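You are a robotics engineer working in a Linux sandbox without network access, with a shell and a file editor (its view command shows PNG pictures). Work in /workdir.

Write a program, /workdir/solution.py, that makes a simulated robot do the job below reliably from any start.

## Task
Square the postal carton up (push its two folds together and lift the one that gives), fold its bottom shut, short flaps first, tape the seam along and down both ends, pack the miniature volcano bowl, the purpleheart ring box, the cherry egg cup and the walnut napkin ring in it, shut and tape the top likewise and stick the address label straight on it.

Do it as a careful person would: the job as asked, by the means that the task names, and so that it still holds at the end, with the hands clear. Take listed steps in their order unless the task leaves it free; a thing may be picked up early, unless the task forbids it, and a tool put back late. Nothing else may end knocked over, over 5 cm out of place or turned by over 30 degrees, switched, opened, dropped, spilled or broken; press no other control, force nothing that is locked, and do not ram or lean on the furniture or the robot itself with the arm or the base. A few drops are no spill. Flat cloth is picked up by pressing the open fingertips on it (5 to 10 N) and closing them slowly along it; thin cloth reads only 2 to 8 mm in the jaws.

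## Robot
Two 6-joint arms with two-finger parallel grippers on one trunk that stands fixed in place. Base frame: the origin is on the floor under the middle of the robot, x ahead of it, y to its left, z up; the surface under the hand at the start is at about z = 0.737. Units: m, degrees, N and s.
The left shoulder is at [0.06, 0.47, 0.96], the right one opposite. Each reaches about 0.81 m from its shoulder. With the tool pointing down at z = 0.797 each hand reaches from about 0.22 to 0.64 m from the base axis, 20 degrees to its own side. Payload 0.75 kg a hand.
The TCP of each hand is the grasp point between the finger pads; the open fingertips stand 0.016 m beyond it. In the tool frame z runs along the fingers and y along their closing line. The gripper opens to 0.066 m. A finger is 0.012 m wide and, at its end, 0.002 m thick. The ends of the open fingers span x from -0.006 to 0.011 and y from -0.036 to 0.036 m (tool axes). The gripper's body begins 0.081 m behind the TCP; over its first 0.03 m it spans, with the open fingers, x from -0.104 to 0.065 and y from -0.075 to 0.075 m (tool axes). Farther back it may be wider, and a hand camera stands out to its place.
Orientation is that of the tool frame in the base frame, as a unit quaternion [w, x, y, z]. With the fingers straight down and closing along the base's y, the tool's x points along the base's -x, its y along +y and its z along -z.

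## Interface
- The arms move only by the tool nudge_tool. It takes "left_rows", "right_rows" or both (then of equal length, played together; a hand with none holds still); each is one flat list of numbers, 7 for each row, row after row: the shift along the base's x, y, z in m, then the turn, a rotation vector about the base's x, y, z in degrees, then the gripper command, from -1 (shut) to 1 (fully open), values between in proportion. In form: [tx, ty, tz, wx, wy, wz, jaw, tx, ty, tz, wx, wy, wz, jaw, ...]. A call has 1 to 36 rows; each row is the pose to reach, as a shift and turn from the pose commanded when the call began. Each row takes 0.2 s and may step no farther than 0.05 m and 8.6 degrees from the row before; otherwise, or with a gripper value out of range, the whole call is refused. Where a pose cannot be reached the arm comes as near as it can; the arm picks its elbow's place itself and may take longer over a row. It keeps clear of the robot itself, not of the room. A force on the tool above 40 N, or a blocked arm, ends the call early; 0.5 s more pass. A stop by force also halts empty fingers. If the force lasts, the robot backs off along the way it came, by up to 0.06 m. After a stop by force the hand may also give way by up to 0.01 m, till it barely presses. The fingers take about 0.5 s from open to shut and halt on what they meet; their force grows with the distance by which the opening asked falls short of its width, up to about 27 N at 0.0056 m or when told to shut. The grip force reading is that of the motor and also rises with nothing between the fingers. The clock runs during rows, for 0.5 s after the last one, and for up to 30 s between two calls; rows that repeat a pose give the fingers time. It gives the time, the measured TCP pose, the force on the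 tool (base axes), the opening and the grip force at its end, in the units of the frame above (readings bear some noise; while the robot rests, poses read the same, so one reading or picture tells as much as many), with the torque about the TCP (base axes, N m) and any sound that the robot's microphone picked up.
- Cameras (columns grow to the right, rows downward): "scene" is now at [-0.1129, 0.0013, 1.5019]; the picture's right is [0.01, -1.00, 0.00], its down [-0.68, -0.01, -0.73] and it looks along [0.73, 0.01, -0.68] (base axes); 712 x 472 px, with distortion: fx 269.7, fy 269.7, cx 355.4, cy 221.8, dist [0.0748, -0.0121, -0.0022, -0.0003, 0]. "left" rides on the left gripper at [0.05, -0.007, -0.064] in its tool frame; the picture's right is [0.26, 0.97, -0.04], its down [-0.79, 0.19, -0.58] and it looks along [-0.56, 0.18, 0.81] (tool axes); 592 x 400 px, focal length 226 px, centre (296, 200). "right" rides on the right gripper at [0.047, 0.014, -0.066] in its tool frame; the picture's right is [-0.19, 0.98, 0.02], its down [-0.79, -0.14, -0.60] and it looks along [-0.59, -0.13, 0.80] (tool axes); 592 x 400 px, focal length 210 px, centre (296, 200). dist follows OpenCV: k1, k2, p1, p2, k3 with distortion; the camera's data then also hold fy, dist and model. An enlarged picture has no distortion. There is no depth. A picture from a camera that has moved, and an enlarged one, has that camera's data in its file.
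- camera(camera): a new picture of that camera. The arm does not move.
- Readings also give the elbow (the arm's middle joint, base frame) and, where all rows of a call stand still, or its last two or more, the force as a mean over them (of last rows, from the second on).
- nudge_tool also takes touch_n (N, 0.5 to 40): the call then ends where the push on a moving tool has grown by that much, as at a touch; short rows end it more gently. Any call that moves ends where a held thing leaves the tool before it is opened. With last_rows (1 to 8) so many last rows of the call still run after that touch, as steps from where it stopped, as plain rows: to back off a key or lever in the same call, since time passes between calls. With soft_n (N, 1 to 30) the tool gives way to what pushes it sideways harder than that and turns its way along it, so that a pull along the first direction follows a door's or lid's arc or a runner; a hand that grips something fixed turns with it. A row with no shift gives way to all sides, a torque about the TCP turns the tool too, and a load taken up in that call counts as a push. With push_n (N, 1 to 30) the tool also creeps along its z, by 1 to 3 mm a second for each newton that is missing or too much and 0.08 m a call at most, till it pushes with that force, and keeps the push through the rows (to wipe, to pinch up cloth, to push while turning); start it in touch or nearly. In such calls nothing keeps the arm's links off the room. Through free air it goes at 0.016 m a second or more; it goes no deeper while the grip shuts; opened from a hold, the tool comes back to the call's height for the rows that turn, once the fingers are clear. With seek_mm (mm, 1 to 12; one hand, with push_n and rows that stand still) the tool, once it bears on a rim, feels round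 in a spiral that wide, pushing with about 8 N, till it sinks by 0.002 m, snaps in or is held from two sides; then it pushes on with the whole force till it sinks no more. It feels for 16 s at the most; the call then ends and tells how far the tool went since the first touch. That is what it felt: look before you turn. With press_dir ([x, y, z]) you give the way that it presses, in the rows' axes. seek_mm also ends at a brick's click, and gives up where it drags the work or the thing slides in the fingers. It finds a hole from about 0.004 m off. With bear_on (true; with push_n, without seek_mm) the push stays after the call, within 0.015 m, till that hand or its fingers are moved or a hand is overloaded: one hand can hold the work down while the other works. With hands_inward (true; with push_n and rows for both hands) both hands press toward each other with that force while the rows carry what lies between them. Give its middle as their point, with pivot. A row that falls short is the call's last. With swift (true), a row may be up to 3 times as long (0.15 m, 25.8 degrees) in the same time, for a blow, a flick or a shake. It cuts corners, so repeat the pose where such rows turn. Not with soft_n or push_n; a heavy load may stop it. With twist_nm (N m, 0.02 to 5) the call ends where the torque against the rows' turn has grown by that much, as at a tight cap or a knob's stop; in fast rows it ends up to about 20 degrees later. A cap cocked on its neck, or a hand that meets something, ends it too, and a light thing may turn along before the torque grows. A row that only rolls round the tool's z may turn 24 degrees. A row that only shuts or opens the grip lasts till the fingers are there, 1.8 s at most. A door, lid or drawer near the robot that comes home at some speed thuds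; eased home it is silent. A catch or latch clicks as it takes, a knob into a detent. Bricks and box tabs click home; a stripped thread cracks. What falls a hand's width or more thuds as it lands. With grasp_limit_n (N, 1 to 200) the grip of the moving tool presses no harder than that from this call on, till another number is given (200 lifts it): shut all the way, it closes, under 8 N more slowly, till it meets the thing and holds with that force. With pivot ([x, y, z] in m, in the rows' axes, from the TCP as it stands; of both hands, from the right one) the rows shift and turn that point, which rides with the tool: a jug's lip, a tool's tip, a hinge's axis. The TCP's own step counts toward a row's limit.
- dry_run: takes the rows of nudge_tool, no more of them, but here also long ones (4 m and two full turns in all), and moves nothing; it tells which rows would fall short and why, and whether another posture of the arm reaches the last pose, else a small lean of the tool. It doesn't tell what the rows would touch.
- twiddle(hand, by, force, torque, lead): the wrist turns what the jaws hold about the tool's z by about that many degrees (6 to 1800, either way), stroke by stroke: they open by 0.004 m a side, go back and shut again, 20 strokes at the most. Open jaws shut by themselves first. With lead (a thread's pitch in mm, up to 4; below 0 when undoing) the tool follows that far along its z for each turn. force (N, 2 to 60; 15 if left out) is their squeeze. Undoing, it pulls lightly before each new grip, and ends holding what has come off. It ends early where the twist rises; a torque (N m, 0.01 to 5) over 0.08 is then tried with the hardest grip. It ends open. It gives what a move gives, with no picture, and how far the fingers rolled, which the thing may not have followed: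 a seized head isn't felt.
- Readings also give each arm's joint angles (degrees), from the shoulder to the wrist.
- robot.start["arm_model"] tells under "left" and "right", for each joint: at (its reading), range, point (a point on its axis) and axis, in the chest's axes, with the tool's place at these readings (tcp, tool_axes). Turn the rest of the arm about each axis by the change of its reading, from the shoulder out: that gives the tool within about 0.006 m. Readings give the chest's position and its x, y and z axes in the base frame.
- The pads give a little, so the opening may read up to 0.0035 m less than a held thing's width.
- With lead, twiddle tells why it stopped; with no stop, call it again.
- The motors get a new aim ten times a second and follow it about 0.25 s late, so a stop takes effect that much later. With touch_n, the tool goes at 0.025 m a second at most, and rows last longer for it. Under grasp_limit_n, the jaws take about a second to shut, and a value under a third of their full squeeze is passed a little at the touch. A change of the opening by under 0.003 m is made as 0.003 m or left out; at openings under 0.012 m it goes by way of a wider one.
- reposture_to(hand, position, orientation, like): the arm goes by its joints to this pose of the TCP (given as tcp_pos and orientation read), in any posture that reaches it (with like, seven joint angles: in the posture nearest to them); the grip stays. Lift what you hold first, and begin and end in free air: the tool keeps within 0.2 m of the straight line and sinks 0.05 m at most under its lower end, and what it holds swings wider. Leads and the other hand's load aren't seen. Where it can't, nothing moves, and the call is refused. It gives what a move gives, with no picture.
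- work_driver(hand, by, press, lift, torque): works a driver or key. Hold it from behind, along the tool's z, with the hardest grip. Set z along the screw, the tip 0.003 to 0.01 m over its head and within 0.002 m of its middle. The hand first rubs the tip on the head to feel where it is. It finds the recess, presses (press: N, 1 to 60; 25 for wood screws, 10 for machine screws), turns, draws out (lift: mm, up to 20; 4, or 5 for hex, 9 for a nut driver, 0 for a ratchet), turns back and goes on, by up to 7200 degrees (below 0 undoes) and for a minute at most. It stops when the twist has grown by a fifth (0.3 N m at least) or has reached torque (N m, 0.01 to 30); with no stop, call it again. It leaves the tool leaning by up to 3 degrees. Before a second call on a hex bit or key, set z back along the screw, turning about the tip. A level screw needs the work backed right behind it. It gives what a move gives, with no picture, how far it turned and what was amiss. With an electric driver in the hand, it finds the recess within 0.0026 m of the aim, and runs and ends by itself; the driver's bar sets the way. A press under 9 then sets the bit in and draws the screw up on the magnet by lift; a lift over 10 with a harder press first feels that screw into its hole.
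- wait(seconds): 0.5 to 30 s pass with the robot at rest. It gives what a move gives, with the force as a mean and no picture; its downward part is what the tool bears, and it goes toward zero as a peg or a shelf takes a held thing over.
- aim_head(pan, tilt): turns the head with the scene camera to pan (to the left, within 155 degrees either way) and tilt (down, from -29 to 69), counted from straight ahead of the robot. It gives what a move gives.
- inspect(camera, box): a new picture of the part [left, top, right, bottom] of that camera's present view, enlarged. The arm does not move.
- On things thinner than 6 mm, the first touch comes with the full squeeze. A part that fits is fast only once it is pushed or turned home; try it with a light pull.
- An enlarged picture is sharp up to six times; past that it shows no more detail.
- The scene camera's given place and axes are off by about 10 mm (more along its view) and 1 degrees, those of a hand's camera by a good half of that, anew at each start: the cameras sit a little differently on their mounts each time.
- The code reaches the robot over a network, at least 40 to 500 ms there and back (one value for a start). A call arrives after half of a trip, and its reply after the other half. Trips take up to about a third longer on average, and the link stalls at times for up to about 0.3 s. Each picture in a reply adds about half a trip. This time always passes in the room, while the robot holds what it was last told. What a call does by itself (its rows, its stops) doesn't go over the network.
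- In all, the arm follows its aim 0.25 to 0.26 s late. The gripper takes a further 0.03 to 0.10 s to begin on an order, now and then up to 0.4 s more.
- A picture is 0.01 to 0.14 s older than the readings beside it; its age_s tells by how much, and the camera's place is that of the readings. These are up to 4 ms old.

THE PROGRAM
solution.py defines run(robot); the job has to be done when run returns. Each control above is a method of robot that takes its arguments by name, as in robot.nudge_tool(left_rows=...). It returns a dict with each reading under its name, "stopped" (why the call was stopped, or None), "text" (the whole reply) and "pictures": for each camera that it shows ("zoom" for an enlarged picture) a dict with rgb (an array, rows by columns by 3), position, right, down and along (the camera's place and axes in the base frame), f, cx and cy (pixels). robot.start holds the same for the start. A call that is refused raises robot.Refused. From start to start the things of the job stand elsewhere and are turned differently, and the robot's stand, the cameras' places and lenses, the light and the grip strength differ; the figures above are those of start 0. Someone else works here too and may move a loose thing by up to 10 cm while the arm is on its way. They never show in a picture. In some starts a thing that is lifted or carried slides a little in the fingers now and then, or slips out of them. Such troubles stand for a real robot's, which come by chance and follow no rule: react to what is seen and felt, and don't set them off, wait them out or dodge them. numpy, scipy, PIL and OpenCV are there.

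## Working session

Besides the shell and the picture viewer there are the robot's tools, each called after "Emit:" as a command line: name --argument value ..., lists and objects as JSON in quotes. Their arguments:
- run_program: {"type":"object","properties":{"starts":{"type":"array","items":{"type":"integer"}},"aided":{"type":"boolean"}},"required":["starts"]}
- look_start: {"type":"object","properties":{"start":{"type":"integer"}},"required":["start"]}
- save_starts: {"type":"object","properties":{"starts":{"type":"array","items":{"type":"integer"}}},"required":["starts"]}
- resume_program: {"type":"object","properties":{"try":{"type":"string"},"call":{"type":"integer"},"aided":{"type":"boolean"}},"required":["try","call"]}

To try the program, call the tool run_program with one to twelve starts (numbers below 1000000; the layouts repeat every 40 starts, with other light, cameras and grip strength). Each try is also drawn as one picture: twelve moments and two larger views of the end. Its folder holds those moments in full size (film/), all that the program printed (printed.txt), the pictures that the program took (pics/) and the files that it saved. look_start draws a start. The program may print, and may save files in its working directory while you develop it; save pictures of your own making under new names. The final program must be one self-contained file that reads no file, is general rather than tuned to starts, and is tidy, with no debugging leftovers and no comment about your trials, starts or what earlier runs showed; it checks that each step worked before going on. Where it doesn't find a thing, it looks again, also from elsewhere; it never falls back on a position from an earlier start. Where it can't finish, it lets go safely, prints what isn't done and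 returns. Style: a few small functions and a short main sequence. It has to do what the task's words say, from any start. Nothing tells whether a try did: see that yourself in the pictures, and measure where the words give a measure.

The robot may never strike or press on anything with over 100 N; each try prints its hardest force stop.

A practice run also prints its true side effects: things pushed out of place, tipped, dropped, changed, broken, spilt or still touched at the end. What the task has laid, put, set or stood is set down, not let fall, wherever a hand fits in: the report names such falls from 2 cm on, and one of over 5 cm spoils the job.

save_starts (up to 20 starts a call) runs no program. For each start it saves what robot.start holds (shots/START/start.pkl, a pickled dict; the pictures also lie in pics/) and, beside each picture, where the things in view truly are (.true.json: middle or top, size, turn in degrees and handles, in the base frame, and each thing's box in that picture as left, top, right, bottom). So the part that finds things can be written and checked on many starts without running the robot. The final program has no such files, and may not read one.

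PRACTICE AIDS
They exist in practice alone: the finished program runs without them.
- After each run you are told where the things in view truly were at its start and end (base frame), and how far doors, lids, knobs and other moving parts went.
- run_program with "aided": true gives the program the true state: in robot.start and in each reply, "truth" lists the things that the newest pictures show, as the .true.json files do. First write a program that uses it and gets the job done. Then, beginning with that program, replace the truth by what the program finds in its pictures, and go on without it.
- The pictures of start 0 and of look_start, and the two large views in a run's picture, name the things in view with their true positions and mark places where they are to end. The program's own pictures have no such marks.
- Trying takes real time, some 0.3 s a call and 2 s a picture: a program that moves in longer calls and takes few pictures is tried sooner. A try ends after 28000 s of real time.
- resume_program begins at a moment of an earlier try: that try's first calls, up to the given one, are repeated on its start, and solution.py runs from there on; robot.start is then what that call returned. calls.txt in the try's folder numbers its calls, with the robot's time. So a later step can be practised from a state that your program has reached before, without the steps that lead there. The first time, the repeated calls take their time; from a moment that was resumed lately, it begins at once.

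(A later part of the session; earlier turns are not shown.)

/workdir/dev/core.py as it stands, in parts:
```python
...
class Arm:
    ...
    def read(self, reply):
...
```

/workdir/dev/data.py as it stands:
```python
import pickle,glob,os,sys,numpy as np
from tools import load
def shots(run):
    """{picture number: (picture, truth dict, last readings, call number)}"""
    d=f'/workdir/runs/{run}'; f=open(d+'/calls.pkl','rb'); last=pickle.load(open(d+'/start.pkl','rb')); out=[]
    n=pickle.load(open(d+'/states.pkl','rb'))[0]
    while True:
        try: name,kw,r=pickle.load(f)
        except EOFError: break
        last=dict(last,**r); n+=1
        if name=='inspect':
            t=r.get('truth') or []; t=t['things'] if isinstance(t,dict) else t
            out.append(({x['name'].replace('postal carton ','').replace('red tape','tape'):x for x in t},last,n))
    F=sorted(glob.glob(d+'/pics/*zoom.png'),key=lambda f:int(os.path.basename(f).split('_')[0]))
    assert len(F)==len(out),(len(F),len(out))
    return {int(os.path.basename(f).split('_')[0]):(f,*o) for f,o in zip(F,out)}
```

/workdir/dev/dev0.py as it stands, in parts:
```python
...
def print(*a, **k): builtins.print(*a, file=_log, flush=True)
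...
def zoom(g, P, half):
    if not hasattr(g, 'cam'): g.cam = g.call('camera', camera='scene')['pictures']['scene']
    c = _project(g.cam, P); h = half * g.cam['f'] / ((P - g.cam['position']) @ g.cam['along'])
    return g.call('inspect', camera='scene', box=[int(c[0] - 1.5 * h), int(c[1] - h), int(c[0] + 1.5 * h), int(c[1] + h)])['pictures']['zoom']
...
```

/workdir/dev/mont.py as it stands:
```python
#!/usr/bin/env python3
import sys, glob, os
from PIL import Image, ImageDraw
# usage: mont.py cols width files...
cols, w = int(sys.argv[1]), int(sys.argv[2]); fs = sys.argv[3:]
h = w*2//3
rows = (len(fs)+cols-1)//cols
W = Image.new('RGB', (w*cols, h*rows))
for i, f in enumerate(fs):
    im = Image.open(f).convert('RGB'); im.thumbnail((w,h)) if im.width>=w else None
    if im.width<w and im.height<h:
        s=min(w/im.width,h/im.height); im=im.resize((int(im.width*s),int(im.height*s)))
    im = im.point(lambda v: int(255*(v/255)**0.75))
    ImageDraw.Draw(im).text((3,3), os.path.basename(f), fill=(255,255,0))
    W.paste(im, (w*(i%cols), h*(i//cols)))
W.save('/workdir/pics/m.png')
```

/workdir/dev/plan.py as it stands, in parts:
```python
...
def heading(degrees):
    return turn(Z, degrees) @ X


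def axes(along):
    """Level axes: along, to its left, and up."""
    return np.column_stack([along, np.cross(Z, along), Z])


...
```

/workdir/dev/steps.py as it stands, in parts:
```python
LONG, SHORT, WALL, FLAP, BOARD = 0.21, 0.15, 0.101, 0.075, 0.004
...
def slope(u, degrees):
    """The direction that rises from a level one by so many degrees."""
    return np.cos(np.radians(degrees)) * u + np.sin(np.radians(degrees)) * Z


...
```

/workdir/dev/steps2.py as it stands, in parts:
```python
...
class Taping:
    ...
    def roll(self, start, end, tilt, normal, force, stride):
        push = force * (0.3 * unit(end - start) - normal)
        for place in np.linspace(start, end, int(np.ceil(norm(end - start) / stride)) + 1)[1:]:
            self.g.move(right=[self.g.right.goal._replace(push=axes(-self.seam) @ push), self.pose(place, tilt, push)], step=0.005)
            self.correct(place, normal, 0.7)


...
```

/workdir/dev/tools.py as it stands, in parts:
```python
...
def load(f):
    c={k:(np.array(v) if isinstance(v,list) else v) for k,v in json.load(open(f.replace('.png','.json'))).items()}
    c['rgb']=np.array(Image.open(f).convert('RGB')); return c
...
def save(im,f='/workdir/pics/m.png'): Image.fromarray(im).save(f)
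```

Emit:
run_program --starts '[0,9,14,17,23,25,26,28]' --aided true

```text
start 0: the program ran to its end; ended at 79 s after 66 calls; force stops 0; side effects: none; picture: runs/078_start0/film.png
truly, at the start (base frame, m): postal carton middle [0.467, -0.113, 0.739], turned -94.0 degrees; miniature volcano bowl middle [0.357, 0.158, 0.747], turned 10.0 degrees; postal carton inside top [0.423, -0.11, 0.816], turned -94.0 degrees; purpleheart ring box middle [0.351, 0.088, 0.756], turned 14.0 degrees; cherry egg cup middle [0.471, 0.107, 0.757], turned 139.0 degrees; walnut napkin ring middle [0.294, -0.045, 0.753], turned 65.0 degrees; address label middle [0.606, 0.053, 0.812], turned -82.0 degrees; jaw screw middle [0.425, 0.255, 0.771], turned 157.0 degrees; jaw screw middle [0.467, 0.237, 0.771], turned 157.0 degrees; jaw screw middle [0.509, 0.219, 0.771], turned 157.0 degrees; postal carton back bottom flap middle [0.369, -0.257, 0.748], turned to 0.0 degrees (shut 90.0, open 0.0); screw rack middle [0.509, 0.219, 0.756], turned -113.0 degrees; postal carton front bottom flap middle [0.379, -0.107, 0.739], turned to 0.0 degrees (shut 90.0, open 0.0); red hex key middle [0.601, 0.18, 0.794], turned -113.0 degrees; jaw screw middle [0.551, 0.201, 0.771], turned 157.0 degrees; postal carton left bottom flap middle [0.384, -0.077, 0.745], turned to 0.0 degrees (shut 90.0, open 0.0)
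truly, at the end (base frame, m): postal carton middle [0.468, -0.113, 0.739], turned -94.0 degrees; miniature volcano bowl middle [0.357, 0.158, 0.747], turned 10.0 degrees; postal carton inside top [0.423, -0.11, 0.816], turned -94.0 degrees; purpleheart ring box middle [0.351, 0.088, 0.756], turned 14.0 degrees; cherry egg cup middle [0.471, 0.107, 0.757], turned 139.0 degrees; walnut napkin ring middle [0.294, -0.045, 0.753], turned 65.0 degrees; address label middle [0.606, 0.053, 0.812], turned -82.0 degrees; dovetail jaw middle [0.389, 0.498, 0.751], turned -13.0 degrees; dovetail jaw middle [0.344, 0.587, 0.751], turned 70.0 degrees; red tape gun middle [0.451, -0.449, 0.766], turned 5.0 degrees; jaw screw middle [0.425, 0.255, 0.771], turned 157.0 degrees; dovetail jaw middle [0.489, 0.602, 0.751], turned 145.0 degrees; jaw screw middle [0.467, 0.237, 0.771], turned 157.0 degrees; duster middle [0.424, -0.8, 0.754], its own corners [[0.471, -0.774, 0.738], [0.509, -0.854, 0.756], [0.313, -0.851, 0.738], [0.406, -0.708, 0.738]], 31% lying open; postal carton right bottom flap middle [0.371, -0.287, 0.741], turned to -0.0 degrees (shut 90.0, open 0.0); jaw screw middle [0.509, 0.219, 0.771], turned 157.0 degrees
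truly, parts that move: postal carton back bottom flap turns from 90 (shut) to 0 (open) degrees: 0 at the start, 0 to 0 on the way, 0 at the end; postal carton front bottom flap turns from 90 (shut) to 0 (open) degrees: 0 at the start, 0 to 0 on the way, 0 at the end; postal carton left bottom flap turns from 90 (shut) to 0 (open) degrees: 0 at the start, 0 to 0 on the way, 0 at the end; postal carton right bottom flap turns from 90 (shut) to 0 (open) degrees: -0 at the start, -0 to -0 on the way, -0 at the end; postal carton left wall turns from 90 (shut) to 0 (open) degrees: 2 at the start, 2 to 2 on the way, 2 at the end; postal carton left top flap turns from 90 (shut) to 0 (open) degrees: 0 at the start, 0 to 0 on the way, 0 at the end; postal carton front top flap turns from 90 (shut) to 0 (open) degrees: 0 at the start, 0 to 0 on the way, 0 at the end; postal carton back wall turns from 90 (shut) to 0 (open) degrees: 178 at the start, 178 to 178 on the way, 178 at the end

start 9: the program ran to its end; ended at 63 s after 67 calls; force stops 0; side effects: none; picture: runs/078_start9/film.png
truly, at the start (base frame, m): postal carton middle [0.43, -0.087, 0.744], turned -97.0 degrees; miniature volcano bowl middle [0.298, 0.219, 0.753], turned 89.0 degrees; postal carton inside top [0.386, -0.082, 0.821], turned -97.0 degrees; purpleheart ring box middle [0.454, 0.182, 0.765], turned -179.0 degrees; cherry egg cup middle [0.286, 0.027, 0.762], turned -4.0 degrees; walnut napkin ring middle [0.372, 0.061, 0.758], turned 10.0 degrees; address label middle [0.554, 0.099, 0.818], turned -90.0 degrees; jaw screw middle [0.381, 0.335, 0.777], turned 165.0 degrees; jaw screw middle [0.426, 0.323, 0.777], turned 165.0 degrees; jaw screw middle [0.47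, 0.311, 0.777], turned 165.0 degrees; red hex key middle [0.566, 0.284, 0.8], turned -106.0 degrees; jaw screw middle [0.514, 0.299, 0.777], turned 165.0 degrees; screw rack middle [0.47, 0.311, 0.761], turned -105.0 degrees; label feeder middle [0.58, 0.099, 0.78], turned -90.0 degrees; postal carton left bottom flap middle [0.349, -0.047, 0.751], turned to 0.0 degrees (shut 90.0, open 0.0); postal carton front bottom flap middle [0.342, -0.076, 0.744], turned to 0.0 degrees (shut 90.0, open 0.0)
truly, at the end (base frame, m): postal carton middle [0.43, -0.087, 0.744], turned -97.0 degrees; miniature volcano bowl middle [0.298, 0.219, 0.753], turned 89.0 degrees; postal carton inside top [0.386, -0.082, 0.821], turned -97.0 degrees; purpleheart ring box middle [0.454, 0.182, 0.765], turned -179.0 degrees; cherry egg cup middle [0.286, 0.027, 0.762], turned -4.0 degrees; walnut napkin ring middle [0.372, 0.061, 0.758], turned 10.0 degrees; address label middle [0.554, 0.099, 0.818], turned -90.0 degrees; dovetail jaw middle [0.299, 0.532, 0.756], turned 57.0 degrees; jaw screw middle [0.381, 0.335, 0.777], turned 165.0 degrees; jaw screw middle [0.426, 0.323, 0.777], turned 165.0 degrees; dovetail jaw middle [0.333, 0.63, 0.756], turned 74.0 degrees; jaw screw middle [0.47, 0.311, 0.777], turned 165.0 degrees; screw rack middle [0.47, 0.311, 0.761], turned -105.0 degrees; red tape gun middle [0.476, -0.422, 0.772], turned 10.0 degrees; duster middle [0.427, -0.752, 0.76], its own corners [[0.474, -0.725, 0.744], [0.514, -0.804, 0.762], [0.317, -0.807, 0.743], [0.406, -0.661, 0.743]], 31% lying open; dovetail jaw middle [0.44, 0.642, 0.756], turned 106.0 degrees
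truly, parts that move: postal carton left bottom flap turns from 90 (shut) to 0 (open) degrees: 0 at the start, 0 to 0 on the way, 0 at the end; postal carton front bottom flap turns from 90 (shut) to 0 (open) degrees: 0 at the start, 0 to 0 on the way, 0 at the end; postal carton left wall turns from 90 (shut) to 0 (open) degrees: 2 at the start, 2 to 2 on the way, 2 at the end; postal carton left top flap turns from 90 (shut) to 0 (open) degrees: 0 at the start, 0 to 0 on the way, 0 at the end; postal carton front top flap turns from 90 (shut) to 0 (open) degrees: 0 at the start, 0 to 0 on the way, 0 at the end; postal carton back bottom flap turns from 90 (shut) to 0 (open) degrees: 0 at the start, 0 to 0 on the way, 0 at the end; postal carton back wall turns from 90 (shut) to 0 (open) degrees: 178 at the start, 178 to 178 on the way, 178 at the end; postal carton back top flap turns from 90 (shut) to 0 (open) degrees: 0 at the start, 0 to 0 on the way, 0 at the end

start 14: the program ran to its end; ended at 78 s after 67 calls; force stops 0; side effects: none; picture: runs/078_start14/film.png
truly, at the start (base frame, m): postal carton middle [0.423, -0.08, 0.736], turned -85.0 degrees; miniature volcano bowl middle [0.333, 0.197, 0.744], turned -9.0 degrees; postal carton inside top [0.378, -0.083, 0.813], turned -85.0 degrees; purpleheart ring box middle [0.289, 0.101, 0.754], turned 87.0 degrees; cherry egg cup middle [0.36, 0.09, 0.755], turned -6.0 degrees; walnut napkin ring middle [0.437, 0.192, 0.75], turned -70.0 degrees; address label middle [0.605, 0.156, 0.809], turned -87.0 degrees; red hex key middle [0.534, 0.286, 0.791], turned -107.0 degrees; jaw screw middle [0.394, 0.329, 0.768], turned 163.0 degrees; jaw screw middle [0.438, 0.315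, 0.768], turned 163.0 degrees; jaw screw middle [0.35, 0.343, 0.768], turned 163.0 degrees; jaw screw middle [0.482, 0.302, 0.768], turned 163.0 degrees; screw rack middle [0.438, 0.315, 0.753], turned -107.0 degrees; postal carton left bottom flap middle [0.336, -0.057, 0.742], turned to 0.0 degrees (shut 90.0, open 0.0); postal carton front bottom flap middle [0.334, -0.087, 0.736], turned to 0.0 degrees (shut 90.0, open 0.0); postal carton left wall middle [0.42, -0.05, 0.742], turned to 2.0 degrees (shut 90.0, open 0.0)
truly, at the end (base frame, m): postal carton middle [0.423, -0.08, 0.736], turned -85.0 degrees; miniature volcano bowl middle [0.333, 0.197, 0.744], turned -9.0 degrees; postal carton inside top [0.378, -0.084, 0.813], turned -85.0 degrees; purpleheart ring box middle [0.289, 0.101, 0.754], turned 87.0 degrees; cherry egg cup middle [0.36, 0.09, 0.755], turned -6.0 degrees; walnut napkin ring middle [0.437, 0.192, 0.75], turned -70.0 degrees; address label middle [0.605, 0.156, 0.809], turned -87.0 degrees; jaw screw middle [0.35, 0.343, 0.768], turned 163.0 degrees; dovetail jaw middle [0.36, 0.461, 0.748], turned -6.0 degrees; jaw screw middle [0.394, 0.329, 0.768], turned 163.0 degrees; jaw screw middle [0.438, 0.315, 0.768], turned 163.0 degrees; dovetail jaw middle [0.435, 0.557, 0.748], turned 142.0 degrees; dovetail jaw middle [0.377, 0.606, 0.748], turned 66.0 degrees; screw rack middle [0.438, 0.315, 0.753], turned -107.0 degrees; jaw screw middle [0.482, 0.302, 0.768], turned 163.0 degrees; red hex key middle [0.534, 0.286, 0.791], turned -107.0 degrees
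truly, parts that move: postal carton left bottom flap turns from 90 (shut) to 0 (open) degrees: 0 at the start, 0 to 0 on the way, 0 at the end; postal carton front bottom flap turns from 90 (shut) to 0 (open) degrees: 0 at the start, 0 to 0 on the way, 0 at the end; postal carton left wall turns from 90 (shut) to 0 (open) degrees: 2 at the start, 2 to 2 on the way, 2 at the end; postal carton left top flap turns from 90 (shut) to 0 (open) degrees: 0 at the start, 0 to 0 on the way, 0 at the end; postal carton front top flap turns from 90 (shut) to 0 (open) degrees: 0 at the start, 0 to 0 on the way, 0 at the end; postal carton back bottom flap turns from 90 (shut) to 0 (open) degrees: 0 at the start, 0 to 0 on the way, 0 at the end; postal carton back wall turns from 90 (shut) to 0 (open) degrees: 178 at the start, 178 to 178 on the way, 178 at the end; postal carton back top flap turns from 90 (shut) to 0 (open) degrees: 0 at the start, 0 to 0 on the way, 0 at the end

start 17: the program ran to its end; ended at 74 s after 67 calls; force stops 0; side effects: none; picture: runs/078_start17/film.png
truly, at the start (base frame, m): miniature volcano bowl middle [0.431, 0.15, 0.749], turned 29.0 degrees; postal carton inside top [0.411, -0.074, 0.817], turned -92.0 degrees; purpleheart ring box middle [0.341, 0.177, 0.759], turned -123.0 degrees; cherry egg cup middle [0.443, 0.22, 0.759], turned 172.0 degrees; walnut napkin ring middle [0.312, 0.061, 0.755], turned -99.0 degrees; address label middle [0.548, 0.147, 0.814], turned -79.0 degrees; postal carton left bottom flap middle [0.372, -0.042, 0.747], turned to 0.0 degrees (shut 90.0, open 0.0); postal carton front bottom flap middle [0.367, -0.072, 0.74], turned to 0.0 degrees (shut 90.0, open 0.0); postal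 carton back bottom flap middle [0.361, -0.222, 0.749], turned to 0.0 degrees (shut 90.0, open 0.0); postal carton left wall middle [0.457, -0.046, 0.747], turned to 2.0 degrees (shut 90.0, open 0.0); postal carton back wall middle [0.45, -0.226, 0.749], turned to 178.0 degrees (shut 90.0, open 0.0); jaw screw middle [0.38, 0.339, 0.772], turned 164.0 degrees; jaw screw middle [0.424, 0.326, 0.772], turned 164.0 degrees; postal carton left top flap middle [0.542, -0.049, 0.747], turned to 0.0 degrees (shut 90.0, open 0.0); jaw screw middle [0.468, 0.313, 0.772], turned 164.0 degrees; postal carton front top flap middle [0.545, -0.079, 0.74], turned to 0.0 degrees (shut 90.0, open 0.0)
truly, at the end (base frame, m): miniature volcano bowl middle [0.431, 0.15, 0.749], turned 29.0 degrees; postal carton inside top [0.411, -0.074, 0.817], turned -92.0 degrees; purpleheart ring box middle [0.341, 0.177, 0.759], turned -123.0 degrees; cherry egg cup middle [0.443, 0.22, 0.759], turned 172.0 degrees; walnut napkin ring middle [0.312, 0.061, 0.755], turned -99.0 degrees; address label middle [0.548, 0.147, 0.814], turned -79.0 degrees; dovetail jaw middle [0.373, 0.587, 0.752], turned 28.0 degrees; duster middle [0.413, -0.72, 0.756], its own corners [[0.46, -0.694, 0.739], [0.5, -0.773, 0.758], [0.303, -0.775, 0.739], [0.392, -0.629, 0.739]], 31% lying open; screw rack middle [0.468, 0.313, 0.757], turned -106.0 degrees; dovetail jaw middle [0.483, 0.587, 0.752], turned 154.0 degrees; dovetail jaw middle [0.326, 0.694, 0.752], turned 127.0 degrees; red hex key middle [0.564, 0.285, 0.795], turned -106.0 degrees; red tape gun middle [0.513, -0.422, 0.767], turned 18.0 degrees; postal carton right bottom flap middle [0.364, -0.252, 0.743], turned to -0.0 degrees (shut 90.0, open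 0.0); postal carton back bottom flap middle [0.361, -0.222, 0.749], turned to 0.0 degrees (shut 90.0, open 0.0); postal carton right wall middle [0.449, -0.256, 0.743], turned to 2.0 degrees (shut 90.0, open 0.0)
truly, parts that move: postal carton left bottom flap turns from 90 (shut) to 0 (open) degrees: 0 at the start, 0 to 0 on the way, 0 at the end; postal carton front bottom flap turns from 90 (shut) to 0 (open) degrees: 0 at the start, 0 to 0 on the way, 0 at the end; postal carton back bottom flap turns from 90 (shut) to 0 (open) degrees: 0 at the start, 0 to 0 on the way, 0 at the end; postal carton left wall turns from 90 (shut) to 0 (open) degrees: 2 at the start, 2 to 2 on the way, 2 at the end; postal carton back wall turns from 90 (shut) to 0 (open) degrees: 178 at the start, 178 to 178 on the way, 178 at the end; postal carton left top flap turns from 90 (shut) to 0 (open) degrees: 0 at the start, 0 to 0 on the way, 0 at the end; postal carton front top flap turns from 90 (shut) to 0 (open) degrees: 0 at the start, 0 to 0 on the way, 0 at the end; postal carton back top flap turns from 90 (shut) to 0 (open) degrees: 0 at the start, 0 to 0 on the way, 0 at the end

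start 23: the program ran to its end; ended at 58 s after 67 calls; force stops 0; side effects: none; picture: runs/078_start23/film.png
truly, at the start (base frame, m): postal carton middle [0.464, -0.086, 0.748], turned -92.0 degrees; miniature volcano bowl middle [0.308, 0.203, 0.757], turned 6.0 degrees; postal carton inside top [0.42, -0.085, 0.825], turned -92.0 degrees; purpleheart ring box middle [0.367, 0.11, 0.767], turned -79.0 degrees; cherry egg cup middle [0.395, 0.184, 0.767], turned 90.0 degrees; walnut napkin ring middle [0.436, 0.104, 0.762], turned -62.0 degrees; address label middle [0.56, 0.132, 0.821], turned -82.0 degrees; jaw screw middle [0.415, 0.323, 0.78], turned 167.0 degrees; jaw screw middle [0.37, 0.333, 0.78], turned 167.0 degrees; red hex key middle [0.557, 0.29, 0.803], turned -103.0 degrees; jaw screw middle [0.459, 0.313, 0.78], turned 167.0 degrees; postal carton front bottom flap middle [0.376, -0.083, 0.748], turned to 0.0 degrees (shut 90.0, open 0.0); postal carton left bottom flap middle [0.381, -0.053, 0.754], turned to 0.0 degrees (shut 90.0, open 0.0); postal carton back bottom flap middle [0.37, -0.233, 0.757], turned to 0.0 degrees (shut 90.0, open 0.0); jaw screw middle [0.504, 0.302, 0.78], turned 167.0 degrees; screw rack middle [0.459, 0.313, 0.765], turned -103.0 degrees
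truly, at the end (base frame, m): postal carton middle [0.465, -0.086, 0.748], turned -92.0 degrees; miniature volcano bowl middle [0.308, 0.203, 0.757], turned 6.0 degrees; postal carton inside top [0.42, -0.084, 0.825], turned -92.0 degrees; purpleheart ring box middle [0.367, 0.11, 0.767], turned -79.0 degrees; cherry egg cup middle [0.395, 0.184, 0.767], turned 90.0 degrees; walnut napkin ring middle [0.436, 0.104, 0.762], turned -62.0 degrees; address label middle [0.56, 0.132, 0.821], turned -82.0 degrees; jaw screw middle [0.37, 0.333, 0.78], turned 167.0 degrees; dovetail jaw middle [0.396, 0.516, 0.76], turned -32.0 degrees; jaw screw middle [0.415, 0.323, 0.78], turned 167.0 degrees; jaw screw middle [0.459, 0.313, 0.78], turned 167.0 degrees; dovetail jaw middle [0.356, 0.635, 0.76], turned 125.0 degrees; screw rack middle [0.459, 0.313, 0.765], turned -103.0 degrees; jaw screw middle [0.504, 0.302, 0.78], turned 167.0 degrees; dovetail jaw middle [0.484, 0.588, 0.76], turned 119.0 degrees; red hex key middle [0.557, 0.29, 0.803], turned -103.0 degrees
truly, parts that move: postal carton front bottom flap turns from 90 (shut) to 0 (open) degrees: 0 at the start, 0 to 0 on the way, 0 at the end; postal carton left bottom flap turns from 90 (shut) to 0 (open) degrees: 0 at the start, 0 to 0 on the way, 0 at the end; postal carton back bottom flap turns from 90 (shut) to 0 (open) degrees: 0 at the start, 0 to 0 on the way, 0 at the end; postal carton left wall turns from 90 (shut) to 0 (open) degrees: 2 at the start, 2 to 2 on the way, 2 at the end; postal carton left top flap turns from 90 (shut) to 0 (open) degrees: 0 at the start, 0 to 0 on the way, 0 at the end; postal carton front top flap turns from 90 (shut) to 0 (open) degrees: 0 at the start, 0 to 0 on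 the way, 0 at the end; postal carton back wall turns from 90 (shut) to 0 (open) degrees: 178 at the start, 178 to 178 on the way, 178 at the end; postal carton back top flap turns from 90 (shut) to 0 (open) degrees: 0 at the start, 0 to 0 on the way, 0 at the end

start 25: the program ran to its end; ended at 68 s after 67 calls; force stops 0; side effects: none; picture: runs/078_start25/film.png
truly, at the start (base frame, m): postal carton middle [0.381, 0.011, 0.75], turned -80.0 degrees; miniature volcano bowl middle [0.296, 0.233, 0.758], turned 178.0 degrees; postal carton inside top [0.337, 0.003, 0.827], turned -80.0 degrees; purpleheart ring box middle [0.404, 0.201, 0.768], turned -165.0 degrees; cherry egg cup middle [0.262, 0.13, 0.769], turned -73.0 degrees; walnut napkin ring middle [0.36, 0.257, 0.765], turned -106.0 degrees; address label middle [0.517, 0.225, 0.823], turned -99.0 degrees; jaw screw middle [0.325, 0.348, 0.782], turned -158.0 degrees; jaw screw middle [0.367, 0.365, 0.782], turned -158.0 degrees; postal carton left bottom flap middle [0.293, 0.026, 0.756], turned to 0.0 degrees (shut 90.0, open 0.0); postal carton front bottom flap middle [0.294, -0.005, 0.75], turned to 0.0 degrees (shut 90.0, open 0.0); jaw screw middle [0.41, 0.382, 0.782], turned -158.0 degrees; red hex key middle [0.503, 0.419, 0.805], turned -68.0 degrees; postal carton left wall middle [0.376, 0.04, 0.756], turned to 2.0 degrees (shut 90.0, open 0.0); jaw screw middle [0.453, 0.399, 0.782], turned -158.0 degrees; screw rack middle [0.41, 0.382, 0.767], turned -68.0 degrees
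truly, at the end (base frame, m): postal carton middle [0.381, 0.011, 0.75], turned -80.0 degrees; miniature volcano bowl middle [0.296, 0.233, 0.758], turned 178.0 degrees; postal carton inside top [0.337, 0.003, 0.827], turned -80.0 degrees; purpleheart ring box middle [0.404, 0.201, 0.768], turned -165.0 degrees; cherry egg cup middle [0.262, 0.13, 0.769], turned -73.0 degrees; walnut napkin ring middle [0.36, 0.257, 0.765], turned -106.0 degrees; address label middle [0.517, 0.225, 0.823], turned -99.0 degrees; jaw screw middle [0.325, 0.348, 0.782], turned -158.0 degrees; jaw screw middle [0.367, 0.365, 0.782], turned -158.0 degrees; jaw screw middle [0.41, 0.382, 0.782], turned -158.0 degrees; red hex key middle [0.503, 0.419, 0.805], turned -68.0 degrees; jaw screw middle [0.453, 0.399, 0.782], turned -158.0 degrees; screw rack middle [0.41, 0.382, 0.767], turned -68.0 degrees; dovetail jaw middle [0.333, 0.628, 0.762], turned 124.0 degrees; dovetail jaw middle [0.225, 0.624, 0.762], turned -33.0 degrees; duster middle [0.481, -0.681, 0.765], its own corners [[0.524, -0.648, 0.749], [0.574, -0.721, 0.767], [0.379, -0.75, 0.749], [0.448, -0.593, 0.749]], 31% lying open
truly, parts that move: postal carton left bottom flap turns from 90 (shut) to 0 (open) degrees: 0 at the start, 0 to 0 on the way, 0 at the end; postal carton front bottom flap turns from 90 (shut) to 0 (open) degrees: 0 at the start, 0 to 0 on the way, 0 at the end; postal carton left wall turns from 90 (shut) to 0 (open) degrees: 2 at the start, 2 to 2 on the way, 2 at the end; postal carton left top flap turns from 90 (shut) to 0 (open) degrees: 0 at the start, 0 to 0 on the way, 0 at the end; postal carton front top flap turns from 90 (shut) to 0 (open) degrees: 0 at the start, 0 to 0 on the way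, 0 at the end; postal carton back top flap turns from 90 (shut) to 0 (open) degrees: 0 at the start, 0 to 0 on the way, 0 at the end; postal carton back wall turns from 90 (shut) to 0 (open) degrees: 178 at the start, 178 to 178 on the way, 178 at the end; postal carton back bottom flap turns from 90 (shut) to 0 (open) degrees: 0 at the start, 0 to 0 on the way, 0 at the end

start 26: the program ran to its end; ended at 62 s after 66 calls; force stops 0; side effects: none; picture: runs/078_start26/film.png
truly, at the start (base frame, m): postal carton middle [0.372, -0.2, 0.743], turned -97.0 degrees; miniature volcano bowl middle [0.455, -0.019, 0.752], turned 62.0 degrees; postal carton inside top [0.328, -0.194, 0.82], turned -97.0 degrees; purpleheart ring box middle [0.402, 0.1, 0.762], turned -109.0 degrees; cherry egg cup middle [0.306, 0.032, 0.762], turned -10.0 degrees; walnut napkin ring middle [0.34, 0.105, 0.757], turned -75.0 degrees; address label middle [0.58, 0.0, 0.816], turned -122.0 degrees; postal carton left wall middle [0.376, -0.17, 0.749], turned to 2.0 degrees (shut 90.0, open 0.0); postal carton left top flap middle [0.46, -0.181, 0.749], turned to 0.0 degrees (shut 90.0, open 0.0); postal carton front top flap middle [0.46, -0.211, 0.743], turned to 0.0 degrees (shut 90.0, open 0.0); jaw screw middle [0.409, 0.218, 0.775], turned 155.0 degrees; postal carton back wall middle [0.353, -0.348, 0.752], turned to 178.0 degrees (shut 90.0, open 0.0); postal carton back top flap middle [0.441, -0.36, 0.752], turned to 0.0 degrees (shut 90.0, open 0.0); postal carton left bottom flap middle [0.292, -0.159, 0.749], turned to 0.0 degrees (shut 90.0, open 0.0); postal carton front bottom flap middle [0.284, -0.188, 0.743], turned to 0.0 degrees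 (shut 90.0, open 0.0); red hex key middle [0.583, 0.137, 0.798], turned -115.0 degrees
truly, at the end (base frame, m): postal carton middle [0.372, -0.2, 0.743], turned -97.0 degrees; miniature volcano bowl middle [0.455, -0.019, 0.752], turned 62.0 degrees; postal carton inside top [0.328, -0.194, 0.82], turned -97.0 degrees; purpleheart ring box middle [0.402, 0.1, 0.762], turned -109.0 degrees; cherry egg cup middle [0.306, 0.032, 0.762], turned -10.0 degrees; walnut napkin ring middle [0.34, 0.105, 0.757], turned -75.0 degrees; address label middle [0.58, 0.0, 0.816], turned -122.0 degrees; dovetail jaw middle [0.367, 0.469, 0.755], turned 22.0 degrees; dovetail jaw middle [0.358, 0.35, 0.755], turned -10.0 degrees; red tape gun middle [0.464, -0.54, 0.77], turned 32.0 degrees; postal carton right wall middle [0.349, -0.378, 0.746], turned to 2.0 degrees (shut 90.0, open 0.0); postal carton right bottom flap middle [0.265, -0.367, 0.746], turned to -0.0 degrees (shut 90.0, open 0.0); postal carton back wall middle [0.353, -0.348, 0.752], turned to 178.0 degrees (shut 90.0, open 0.0); postal carton back bottom flap middle [0.265, -0.337, 0.752], turned to 0.0 degrees (shut 90.0, open 0.0); dovetail jaw middle [0.492, 0.559, 0.755], turned 140.0 degrees; jaw screw middle [0.409, 0.218, 0.775], turned 155.0 degrees
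truly, parts that move: postal carton left wall turns from 90 (shut) to 0 (open) degrees: 2 at the start, 2 to 2 on the way, 2 at the end; postal carton left top flap turns from 90 (shut) to 0 (open) degrees: 0 at the start, 0 to 0 on the way, 0 at the end; postal carton front top flap turns from 90 (shut) to 0 (open) degrees: 0 at the start, 0 to 0 on the way, 0 at the end; postal carton back wall turns from 90 (shut) to 0 (open) degrees: 178 at the start, 178 to 178 on the way, 178 at the end; postal carton back top flap turns from 90 (shut) to 0 (open) degrees: 0 at the start, 0 to 0 on the way, 0 at the end; postal carton left bottom flap turns from 90 (shut) to 0 (open) degrees: 0 at the start, 0 to 0 on the way, 0 at the end; postal carton front bottom flap turns from 90 (shut) to 0 (open) degrees: 0 at the start, 0 to 0 on the way, 0 at the end; postal carton back bottom flap turns from 90 (shut) to 0 (open) degrees: 0 at the start, 0 to 0 on the way, 0 at the end

start 28: the program ran to its end; ended at 66 s after 67 calls; force stops 0; side effects: none; picture: runs/078_start28/film.png
truly, at the start (base frame, m): postal carton middle [0.38, -0.021, 0.742], turned -87.0 degrees; miniature volcano bowl middle [0.284, 0.175, 0.75], turned 37.0 degrees; postal carton inside top [0.335, -0.023, 0.819], turned -87.0 degrees; purpleheart ring box middle [0.649, 0.098, 0.76], turned 5.0 degrees; cherry egg cup middle [0.365, 0.213, 0.762], turned 164.0 degrees; walnut napkin ring middle [0.398, 0.282, 0.755], turned -82.0 degrees; address label middle [0.563, 0.238, 0.815], turned -112.0 degrees; postal carton back wall middle [0.388, -0.17, 0.751], turned to 178.0 degrees (shut 90.0, open 0.0); postal carton back bottom flap middle [0.299, -0.175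, 0.751], turned to 0.0 degrees (shut 90.0, open 0.0); postal carton left wall middle [0.378, 0.009, 0.748], turned to 2.0 degrees (shut 90.0, open 0.0); postal carton front bottom flap middle [0.291, -0.025, 0.742], turned to 0.0 degrees (shut 90.0, open 0.0); postal carton left bottom flap middle [0.293, 0.005, 0.748], turned to 0.0 degrees (shut 90.0, open 0.0); jaw screw middle [0.332, 0.392, 0.774], turned 178.0 degrees; jaw screw middle [0.378, 0.39, 0.774], turned 178.0 degrees; postal carton back top flap middle [0.477, -0.166, 0.751], turned to 0.0 degrees (shut 90.0, open 0.0); red hex key middle [0.524, 0.385, 0.797], turned -92.0 degrees
truly, at the end (base frame, m): postal carton middle [0.38, -0.02, 0.742], turned -87.0 degrees; miniature volcano bowl middle [0.284, 0.175, 0.75], turned 37.0 degrees; postal carton inside top [0.336, -0.023, 0.819], turned -87.0 degrees; purpleheart ring box middle [0.649, 0.098, 0.76], turned 5.0 degrees; cherry egg cup middle [0.365, 0.213, 0.762], turned 164.0 degrees; walnut napkin ring middle [0.398, 0.282, 0.755], turned -82.0 degrees; address label middle [0.563, 0.238, 0.815], turned -112.0 degrees; jaw screw middle [0.332, 0.392, 0.774], turned 178.0 degrees; jaw screw middle [0.378, 0.39, 0.774], turned 178.0 degrees; jaw screw middle [0.424, 0.389, 0.774], turned 178.0 degrees; screw rack middle [0.424, 0.389, 0.759], turned -92.0 degrees; red hex key middle [0.524, 0.385, 0.797], turned -92.0 degrees; jaw screw middle [0.47, 0.387, 0.774], turned 178.0 degrees; dovetail jaw middle [0.309, 0.592, 0.754], turned 10.0 degrees; duster middle [0.421, -0.659, 0.757], its own corners [[0.467, -0.632, 0.741], [0.507, -0.712, 0.759], [0.31, -0.713, 0.741], [0.4, -0.568, 0.741]], 31% lying open; red tape gun middle [0.485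, -0.366, 0.769], turned 40.0 degrees
truly, parts that move: postal carton back wall turns from 90 (shut) to 0 (open) degrees: 178 at the start, 178 to 178 on the way, 178 at the end; postal carton back bottom flap turns from 90 (shut) to 0 (open) degrees: 0 at the start, 0 to 0 on the way, 0 at the end; postal carton left wall turns from 90 (shut) to 0 (open) degrees: 2 at the start, 2 to 2 on the way, 2 at the end; postal carton front bottom flap turns from 90 (shut) to 0 (open) degrees: 0 at the start, 0 to 0 on the way, 0 at the end; postal carton left bottom flap turns from 90 (shut) to 0 (open) degrees: 0 at the start, 0 to 0 on the way, 0 at the end; postal carton back top flap turns from 90 (shut) to 0 (open) degrees: 0 at the start, 0 to 0 on the way, 0 at the end; postal carton left top flap turns from 90 (shut) to 0 (open) degrees: 0 at the start, 0 to 0 on the way, 0 at the end; postal carton front top flap turns from 90 (shut) to 0 (open) degrees: 0 at the start, 0 to 0 on the way, 0 at the end
```

```bash
cd /workdir; cat runs/078_*/log.txt | cut -c1-200; python3 -c "
from PIL import Image;import glob
print([(f[-12:-9],Image.open(f).size) for f in sorted(glob.glob('runs/078_start23/pics/*zoom.png'))])"; python3 dev/mont.py 8 220 $(for s in 23 26; do ls runs/078_start$s/pics/*zoom.png | sed -n '5p;7p;9p;11p;13p;15p;17p;19p'; done)
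```

```text
19:18.5/2 16:14.8/1 13:13.7/5 10:13.6/10
19:17.6/2 16:14.8/2 13:12.5/2 10:11.1/9 7:11.1/11
19:17.4/2 16:15.3/2 13:13.4/3 10:13.3/7 7:13.3/12
19:17.3/2 16:14.5/1 13:11.9/2 10:11.8/5 7:11.8/10
19:19.0/2 16:15.7/1 13:13.3/3 10:13.3/6 7:13.2/10
19:19.1/1 16:15.3/2 13:13.2/2 10:12.9/14
19:17.5/2 16:12.5/2 13:11.4/4 10:11.3/8 7:11.2/13
19:17.2/2 16:14.9/3 13:11.8/2 10:10.5/4 7:10.4/10
[('004', (712, 475)), ('005', (712, 475)), ('006', (712, 475)), ('008', (712, 475)), ('010', (712, 475)), ('013', (712, 475)), ('015', (712, 475)), ('017', (712, 475)), ('019', (712, 475)), ('022', (712, 475)), ('024', (712, 475)), ('028', (712, 475)), ('030', (712, 475)), ('032', (712, 475)), ('034', (712, 475)), ('037', (712, 475)), ('039', (712, 475)), ('041', (712, 475)), ('043', (712, 475)), ('059', (712, 475)), ('062', (712, 475)), ('068', (712, 475)), ('069', (712, 475)), ('070', (712, 475)), ('071', (712, 475)), ('072', (712, 475)), ('073', (712, 475)), ('074', (712, 475))]
```

View /workdir/pics/m.png

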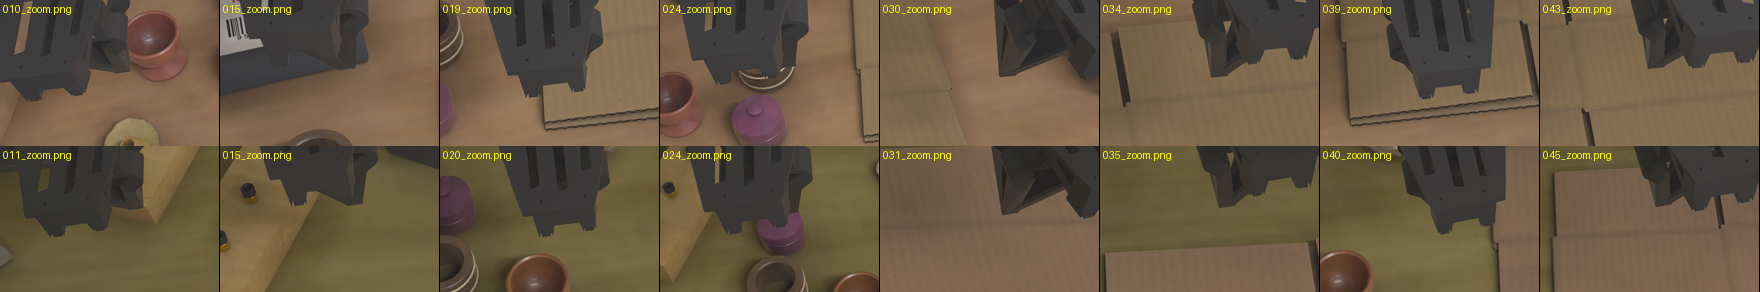

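```bash
cd /workdir/dev; cat > vision.py <<'E'


class Shot:
    """An enlarged picture of the scene camera. Pixels are complex numbers: column + 1j * row."""

    def __init__(self, picture, error):
        self.rgb, self.f, self.middle = picture["rgb"], picture["f"], picture["cx"] + 1j * picture["cy"]
        self.eye = picture["position"] + error[:3]
        self.axes = Rot.from_rotvec(error[3:]).as_matrix() @ np.column_stack([picture[k] for k in ("right", "down", "along")])
        self.tone = np.log(cv2.GaussianBlur(np.float32(self.rgb), (0, 0), 1) + 8) @ np.float32([[1 / 3, 1, 0.5], [1 / 3, -1, 0.5], [1 / 3, 0, -1]])
        edges = (cv2.Sobel(self.tone, -1, 1, 0) + 1j * cv2.Sobel(self.tone, -1, 0, 1)) ** 2
        edges = (edges / np.median(np.abs(edges), (0, 1))).sum(-1)
        self.edges = np.complex64(edges / (np.abs(edges) + KNEE))

    def pixel(self, points):
        d = (points - self.eye) @ self.axes
        return self.middle + self.f * (d[..., 0] + 1j * d[..., 1]) / d[..., 2]

    def point(self, pixel, height):
        d = (pixel - self.middle) / self.f
        ray = self.axes @ (d.real, d.imag, 1)
        return self.eye + ray * (height - self.eye[2]) / ray[2]

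    def matcher(self, parts, blur, hiders=()):
        """A function that tells for sets of corners how well the outline of these parts lies on edges of the picture."""
        a, b, t = outline(parts, self, max(3, 1.5 * blur), hiders)
        field = cv2.GaussianBlur(self.edges[..., None].view(np.float32), (0, 0), blur)

        def match(corners):
            pixels = np.complex64(self.pixel(corners))
            d = pixels[:, b] - pixels[:, a]
            return -(sample(field, pixels[:, a] + t * d).view(np.complex64)[..., 0] * d.conj() / d).real.mean(-1)
        return match

KNEE = 30


def sample(image, pixels):
    return cv2.remap(image, np.float32(pixels.real), np.float32(pixels.imag), cv2.INTER_LINEAR)


def block(centre, a, b, c):
    """A part is a convex body between two rings of corners. This one has the edges a, b and c."""
    return centre + np.array([[(-1, -1, s), (1, -1, s), (1, 1, s), (-1, 1, s)] for s in (-1, 1)]) @ np.array([a, b, c]) / 2


def turned(foot, R, *profile):
    """The parts of a round body, from its (radius, height) pairs in mm."""
    angles = np.linspace(0, 2 * np.pi, 24, endpoint=False)
    rings = [foot + np.column_stack([r * np.cos(angles), r * np.sin(angles), h + 0 * angles]) @ R.T / 1000 for r, h in profile]
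    return [np.array(pair) for pair in zip(rings, rings[1:])]


def hidden(points, eye, part):
    planes = ConvexHull(part.reshape(-1, 3)).equations
    near, far = eye @ planes[:, :3].T + planes[:, 3] + 1e-4, points @ planes[:, :3].T + planes[:, 3] + 1e-4
    t = near / (near - far + 1e-12)
    return np.where(near > far, t, 0).max(-1) < np.minimum(np.where(near < far, t, 1).min(-1), 1)


def outline(parts, shot, spacing, hiders=()):
    """Points on the visible edges of parts, each as two corners' numbers and its share of the way between them."""
    corners, lines, first = np.concatenate(parts, None).reshape(-1, 3), [], 0
    for low, high in parts:
        k = np.arange(len(low))
        facing = (np.cross(np.roll(low, -1, 0) - low, high - low) * (shot.eye - low)).sum(-1) > 0
        sides = k[(facing != np.roll(facing, 1)) | (len(k) < 6)]
        lines += [first + np.c_[k, np.roll(k, -1)], first + len(k) + np.c_[k, np.roll(k, -1)], first + np.c_[sides, sides + len(k)]]
        first += 2 * len(k)
    lines = np.vstack(lines)
    ends = np.r_[0, np.cumsum(np.abs(np.diff(shot.pixel(corners)[lines])))]
    t, line = np.modf(np.interp(np.arange(0.5, ends[-1], spacing), ends, range(len(ends))))
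    a, b = lines[line.astype(int)].T
    points = corners[a] + t[:, None] * (corners[b] - corners[a])
    seen = ~np.any([hidden(points, shot.eye, part) for part in (*parts, *hiders)], 0)
    return a[seen], b[seen], np.float32(t[seen])


def fit(shot, model, guess, spread, blurs=(8, 4, 2, 1), hiders=()):
    """The model's parameters, about so far from a guess, that match the picture best, and that match."""
    best, scatter, random = np.array(guess, float), np.zeros(2 * [len(guess)]), np.random.default_rng(0)
    for blur in blurs:
        parts = model(*best)
        match, corners = shot.matcher(parts, blur, hiders), np.concatenate(parts, None)
        slopes = np.array([np.concatenate(model(*best + step), None) - corners for step in np.diag(spread) / 20]) * 20
        mean, scatter = np.zeros(len(best)), scatter + np.eye(len(best)) * (blur / blurs[0]) ** 2
        for _ in range(4):
            trials = random.multivariate_normal(mean, scatter, 100 * len(best))
            elite = trials[np.argsort(-match((corners + trials @ slopes).reshape(len(trials), -1, 3)))[:6 * len(best)]]
            mean, scatter = elite.mean(0), 1.5 * np.cov(elite.T)
        best += mean * spread
    return best, match(np.concatenate(model(*best), None).reshape(1, -1, 3))[0]
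E
cat > models.py <<'E'


def carton_parts(centre, R, angle, flaps=np.zeros((2, 4))):
    """Walls and flaps; the axes R run along the front wall, to the top and to the back wall."""
    u, v, _ = R.T
    e, parts = R @ slope(X, angle), []
    for k, (along, middle) in enumerate(((u, -SHORT * e), (e, LONG * u), (-u, SHORT * e), (-e, -LONG * u))):
        out = np.cross(v, along)
        middle, (length, height, width) = centre + (middle + BOARD * out) / 2, (SHORT, WALL - 2 * BOARD, SHORT - SW) if k % 2 else (LONG, WALL, LONG - LW)
        parts.append(block(middle, length * along, height * v, BOARD * out))
        for s, fold in zip((1, -1), np.radians(flaps)[:, k]):
            flap = s * v * np.cos(fold) - out * np.sin(fold)
            parts.append(block(middle + (s * height * v + FLAP * flap) / 2, width * along, FLAP * flap, BOARD * np.cross(along, flap)))
    return parts
SW,LW=.01,.0
E
cat > vt.py <<'E'
import time,pickle,glob
from scipy.spatial import ConvexHull
from scipy.optimize import least_squares
exec(''.join(open(f'/workdir/dev/{f}.py').read() for f in('core','plan','steps','steps2','steps3','vision','models')))
from data import shots
from tools import load,save
np.set_printoptions(precision=4,suppress=True,linewidth=200)
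def V(*a): return np.array(a,float)
def fmt(v,d=0): return ' '.join(f'{x:.{d}f}' for x in v)
def draw(shot,parts,k=2,hiders=(),im=None,sp=4):
    if im is None: im=cv2.resize(shot.rgb,None,fx=k,fy=k,interpolation=cv2.INTER_CUBIC)
    a,b,t=outline(parts,shot,sp,hiders); P=shot.pixel(np.concatenate(parts,None).reshape(-1,3))
    for p in (P[a]+t*(P[b]-P[a])+.5+.5j)*k-.5-.5j: cv2.circle(im,(round(p.real),round(p.imag)),0 if k<2 else 1,(0,255,255),-1)
    return im
def crop(shot,parts,im,k=2,m=15,size=None):
    P=shot.pixel(np.concatenate(parts,None).reshape(-1,3))*k; c=V(P.real.min()+P.real.max(),P.imag.min()+P.imag.max())/2; h=max(np.ptp(P.real),np.ptp(P.imag))/2+m
    size=size or 300; s=size/2/h; return cv2.warpAffine(im,V([s,0,size/2-s*c[0]],[0,s,size/2-s*c[1]]),(size,size),flags=cv2.INTER_AREA)
def tile(ims,cols):
    ims=list(ims); ims+=[ims[0]*0]*(-len(ims)%cols); save(np.vstack([np.hstack(ims[i:i+cols]) for i in range(0,len(ims),cols)]))
E
cat > t1.py <<'E'
from vt import *
import vt
ims=[]
for s in (0,9,14,17,23,25,26,28):
    S=list(shots(f'078_start{s}').values()); tr=pickle.load(open(f'../runs/078_start{s}/truth.pkl','rb')); t=tr['postal carton']
    sh=Shot(load(S[21][0]),np.zeros(6)); c=V(*t['centre'])+.075*heading(t['yaw'])+.0046*Z
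    m=lambda x,y,z,yaw: carton_parts(V(x,y,z),axes(heading(yaw)),2)
    t0=time.time(); p,q=fit(sh,m,[*c,t['yaw']],[.015,.015,.01,3])
    def m2(x,y,z,yaw,a,b):
        vt.SW,vt.LW=a,b; return m(x,y,z,yaw)
    p2,q2=fit(sh,m2,[*p,.01,0],[.002,.002,.002,.3,.003,.003],(2,1,.7)); vt.SW,vt.LW=.01,0
    print(s,fmt((p[:3]-c)*1000),fmt([p[3]-t['yaw'],q,time.time()-t0,q2],2),fmt(p2[4:]*1000,1))
    if s in(14,23): ims+=[draw(sh,m(*p),1),np.uint8(np.abs(sh.edges)*255)[...,None].repeat(3,2)]
tile(ims,2)
E
python3 t1.py
```

```text
0 -12 -1 15 -0.42 0.36 0.56 0.40 4.1 8.7
9 -3 -5 -6 -0.04 0.45 0.53 0.50 6.7 6.0
14 -4 10 19 0.22 0.46 0.51 0.49 5.3 9.5
17 -14 19 24 1.01 0.52 0.50 0.58 5.2 8.4
23 -19 -8 21 -0.59 0.44 0.52 0.50 4.1 7.5
25 -19 3 21 0.72 0.48 0.53 0.54 6.2 6.7
26 -9 -11 23 -0.84 0.55 0.57 0.58 5.7 8.4
28 -6 -3 25 -0.11 0.46 0.51 0.50 4.9 8.3
```

View /workdir/pics/m.png

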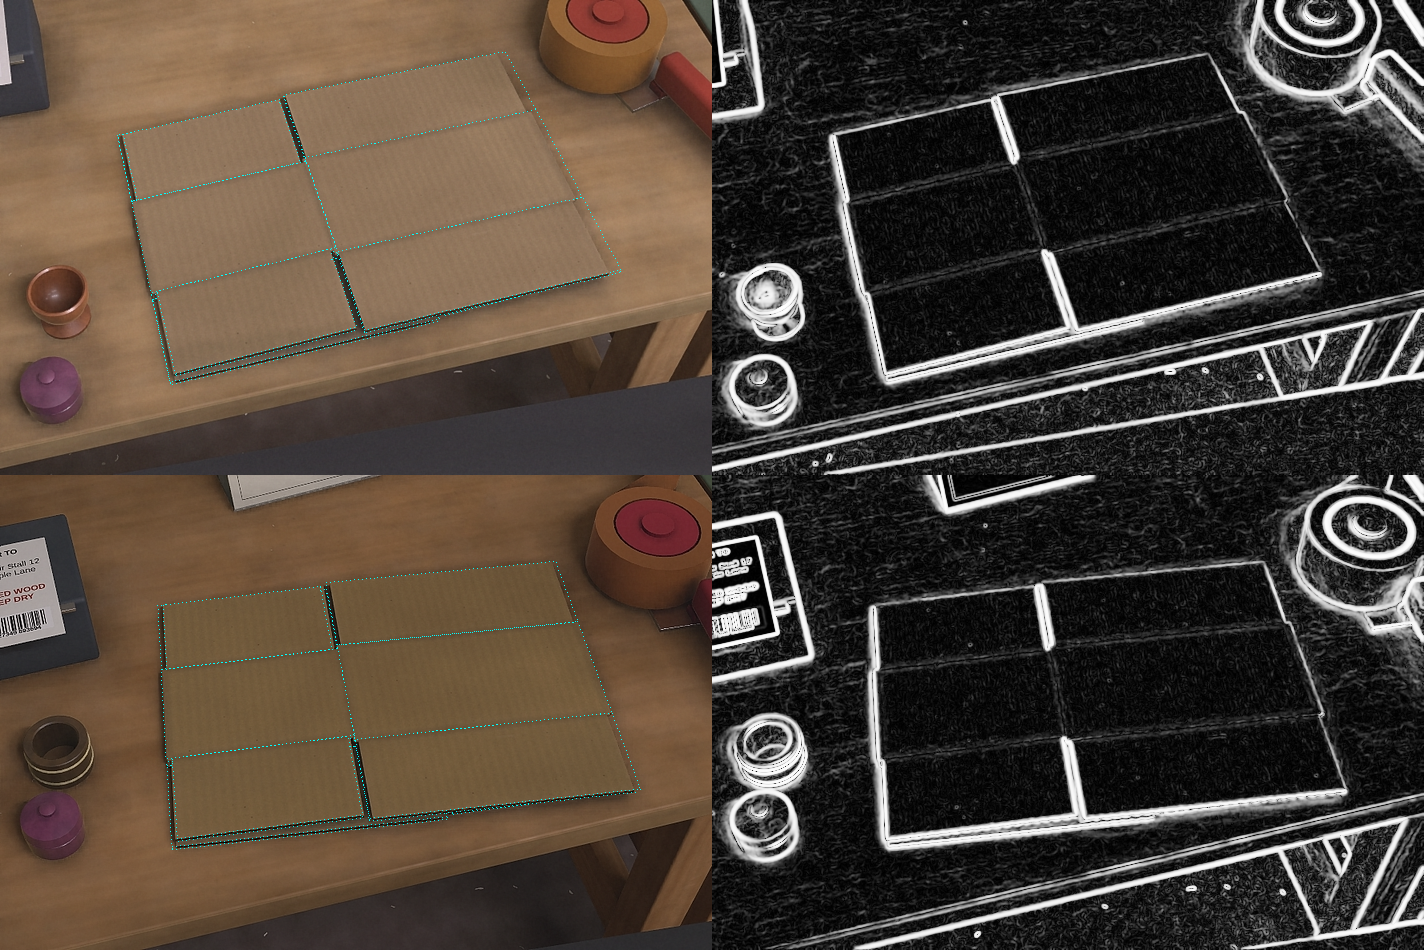

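```bash
cd /workdir/dev; sed -i 's/^SW,LW=.*/SW,LW=.006,.006/' models.py; python3 - <<'E'
from vt import *
S=list(shots(f'078_start23').values())
ims=[cv2.resize(load(S[k][0])['rgb'][137:337,256:456],(450,450),interpolation=cv2.INTER_CUBIC) for k in (22,23,24,25)]
b=[cv2.resize(load(S[26][0])['rgb'][:,118:593],(600,600)),cv2.resize(load(S[27][0])['rgb'][57:417,176:536],(600,600)),cv2.resize(load('../runs/077_start23/pics/365_zoom.png')['rgb'][140:460,320:640],(600,600))]
save(np.vstack([np.hstack(ims),np.hstack(b)]))
E
```

```text
(no output)
```

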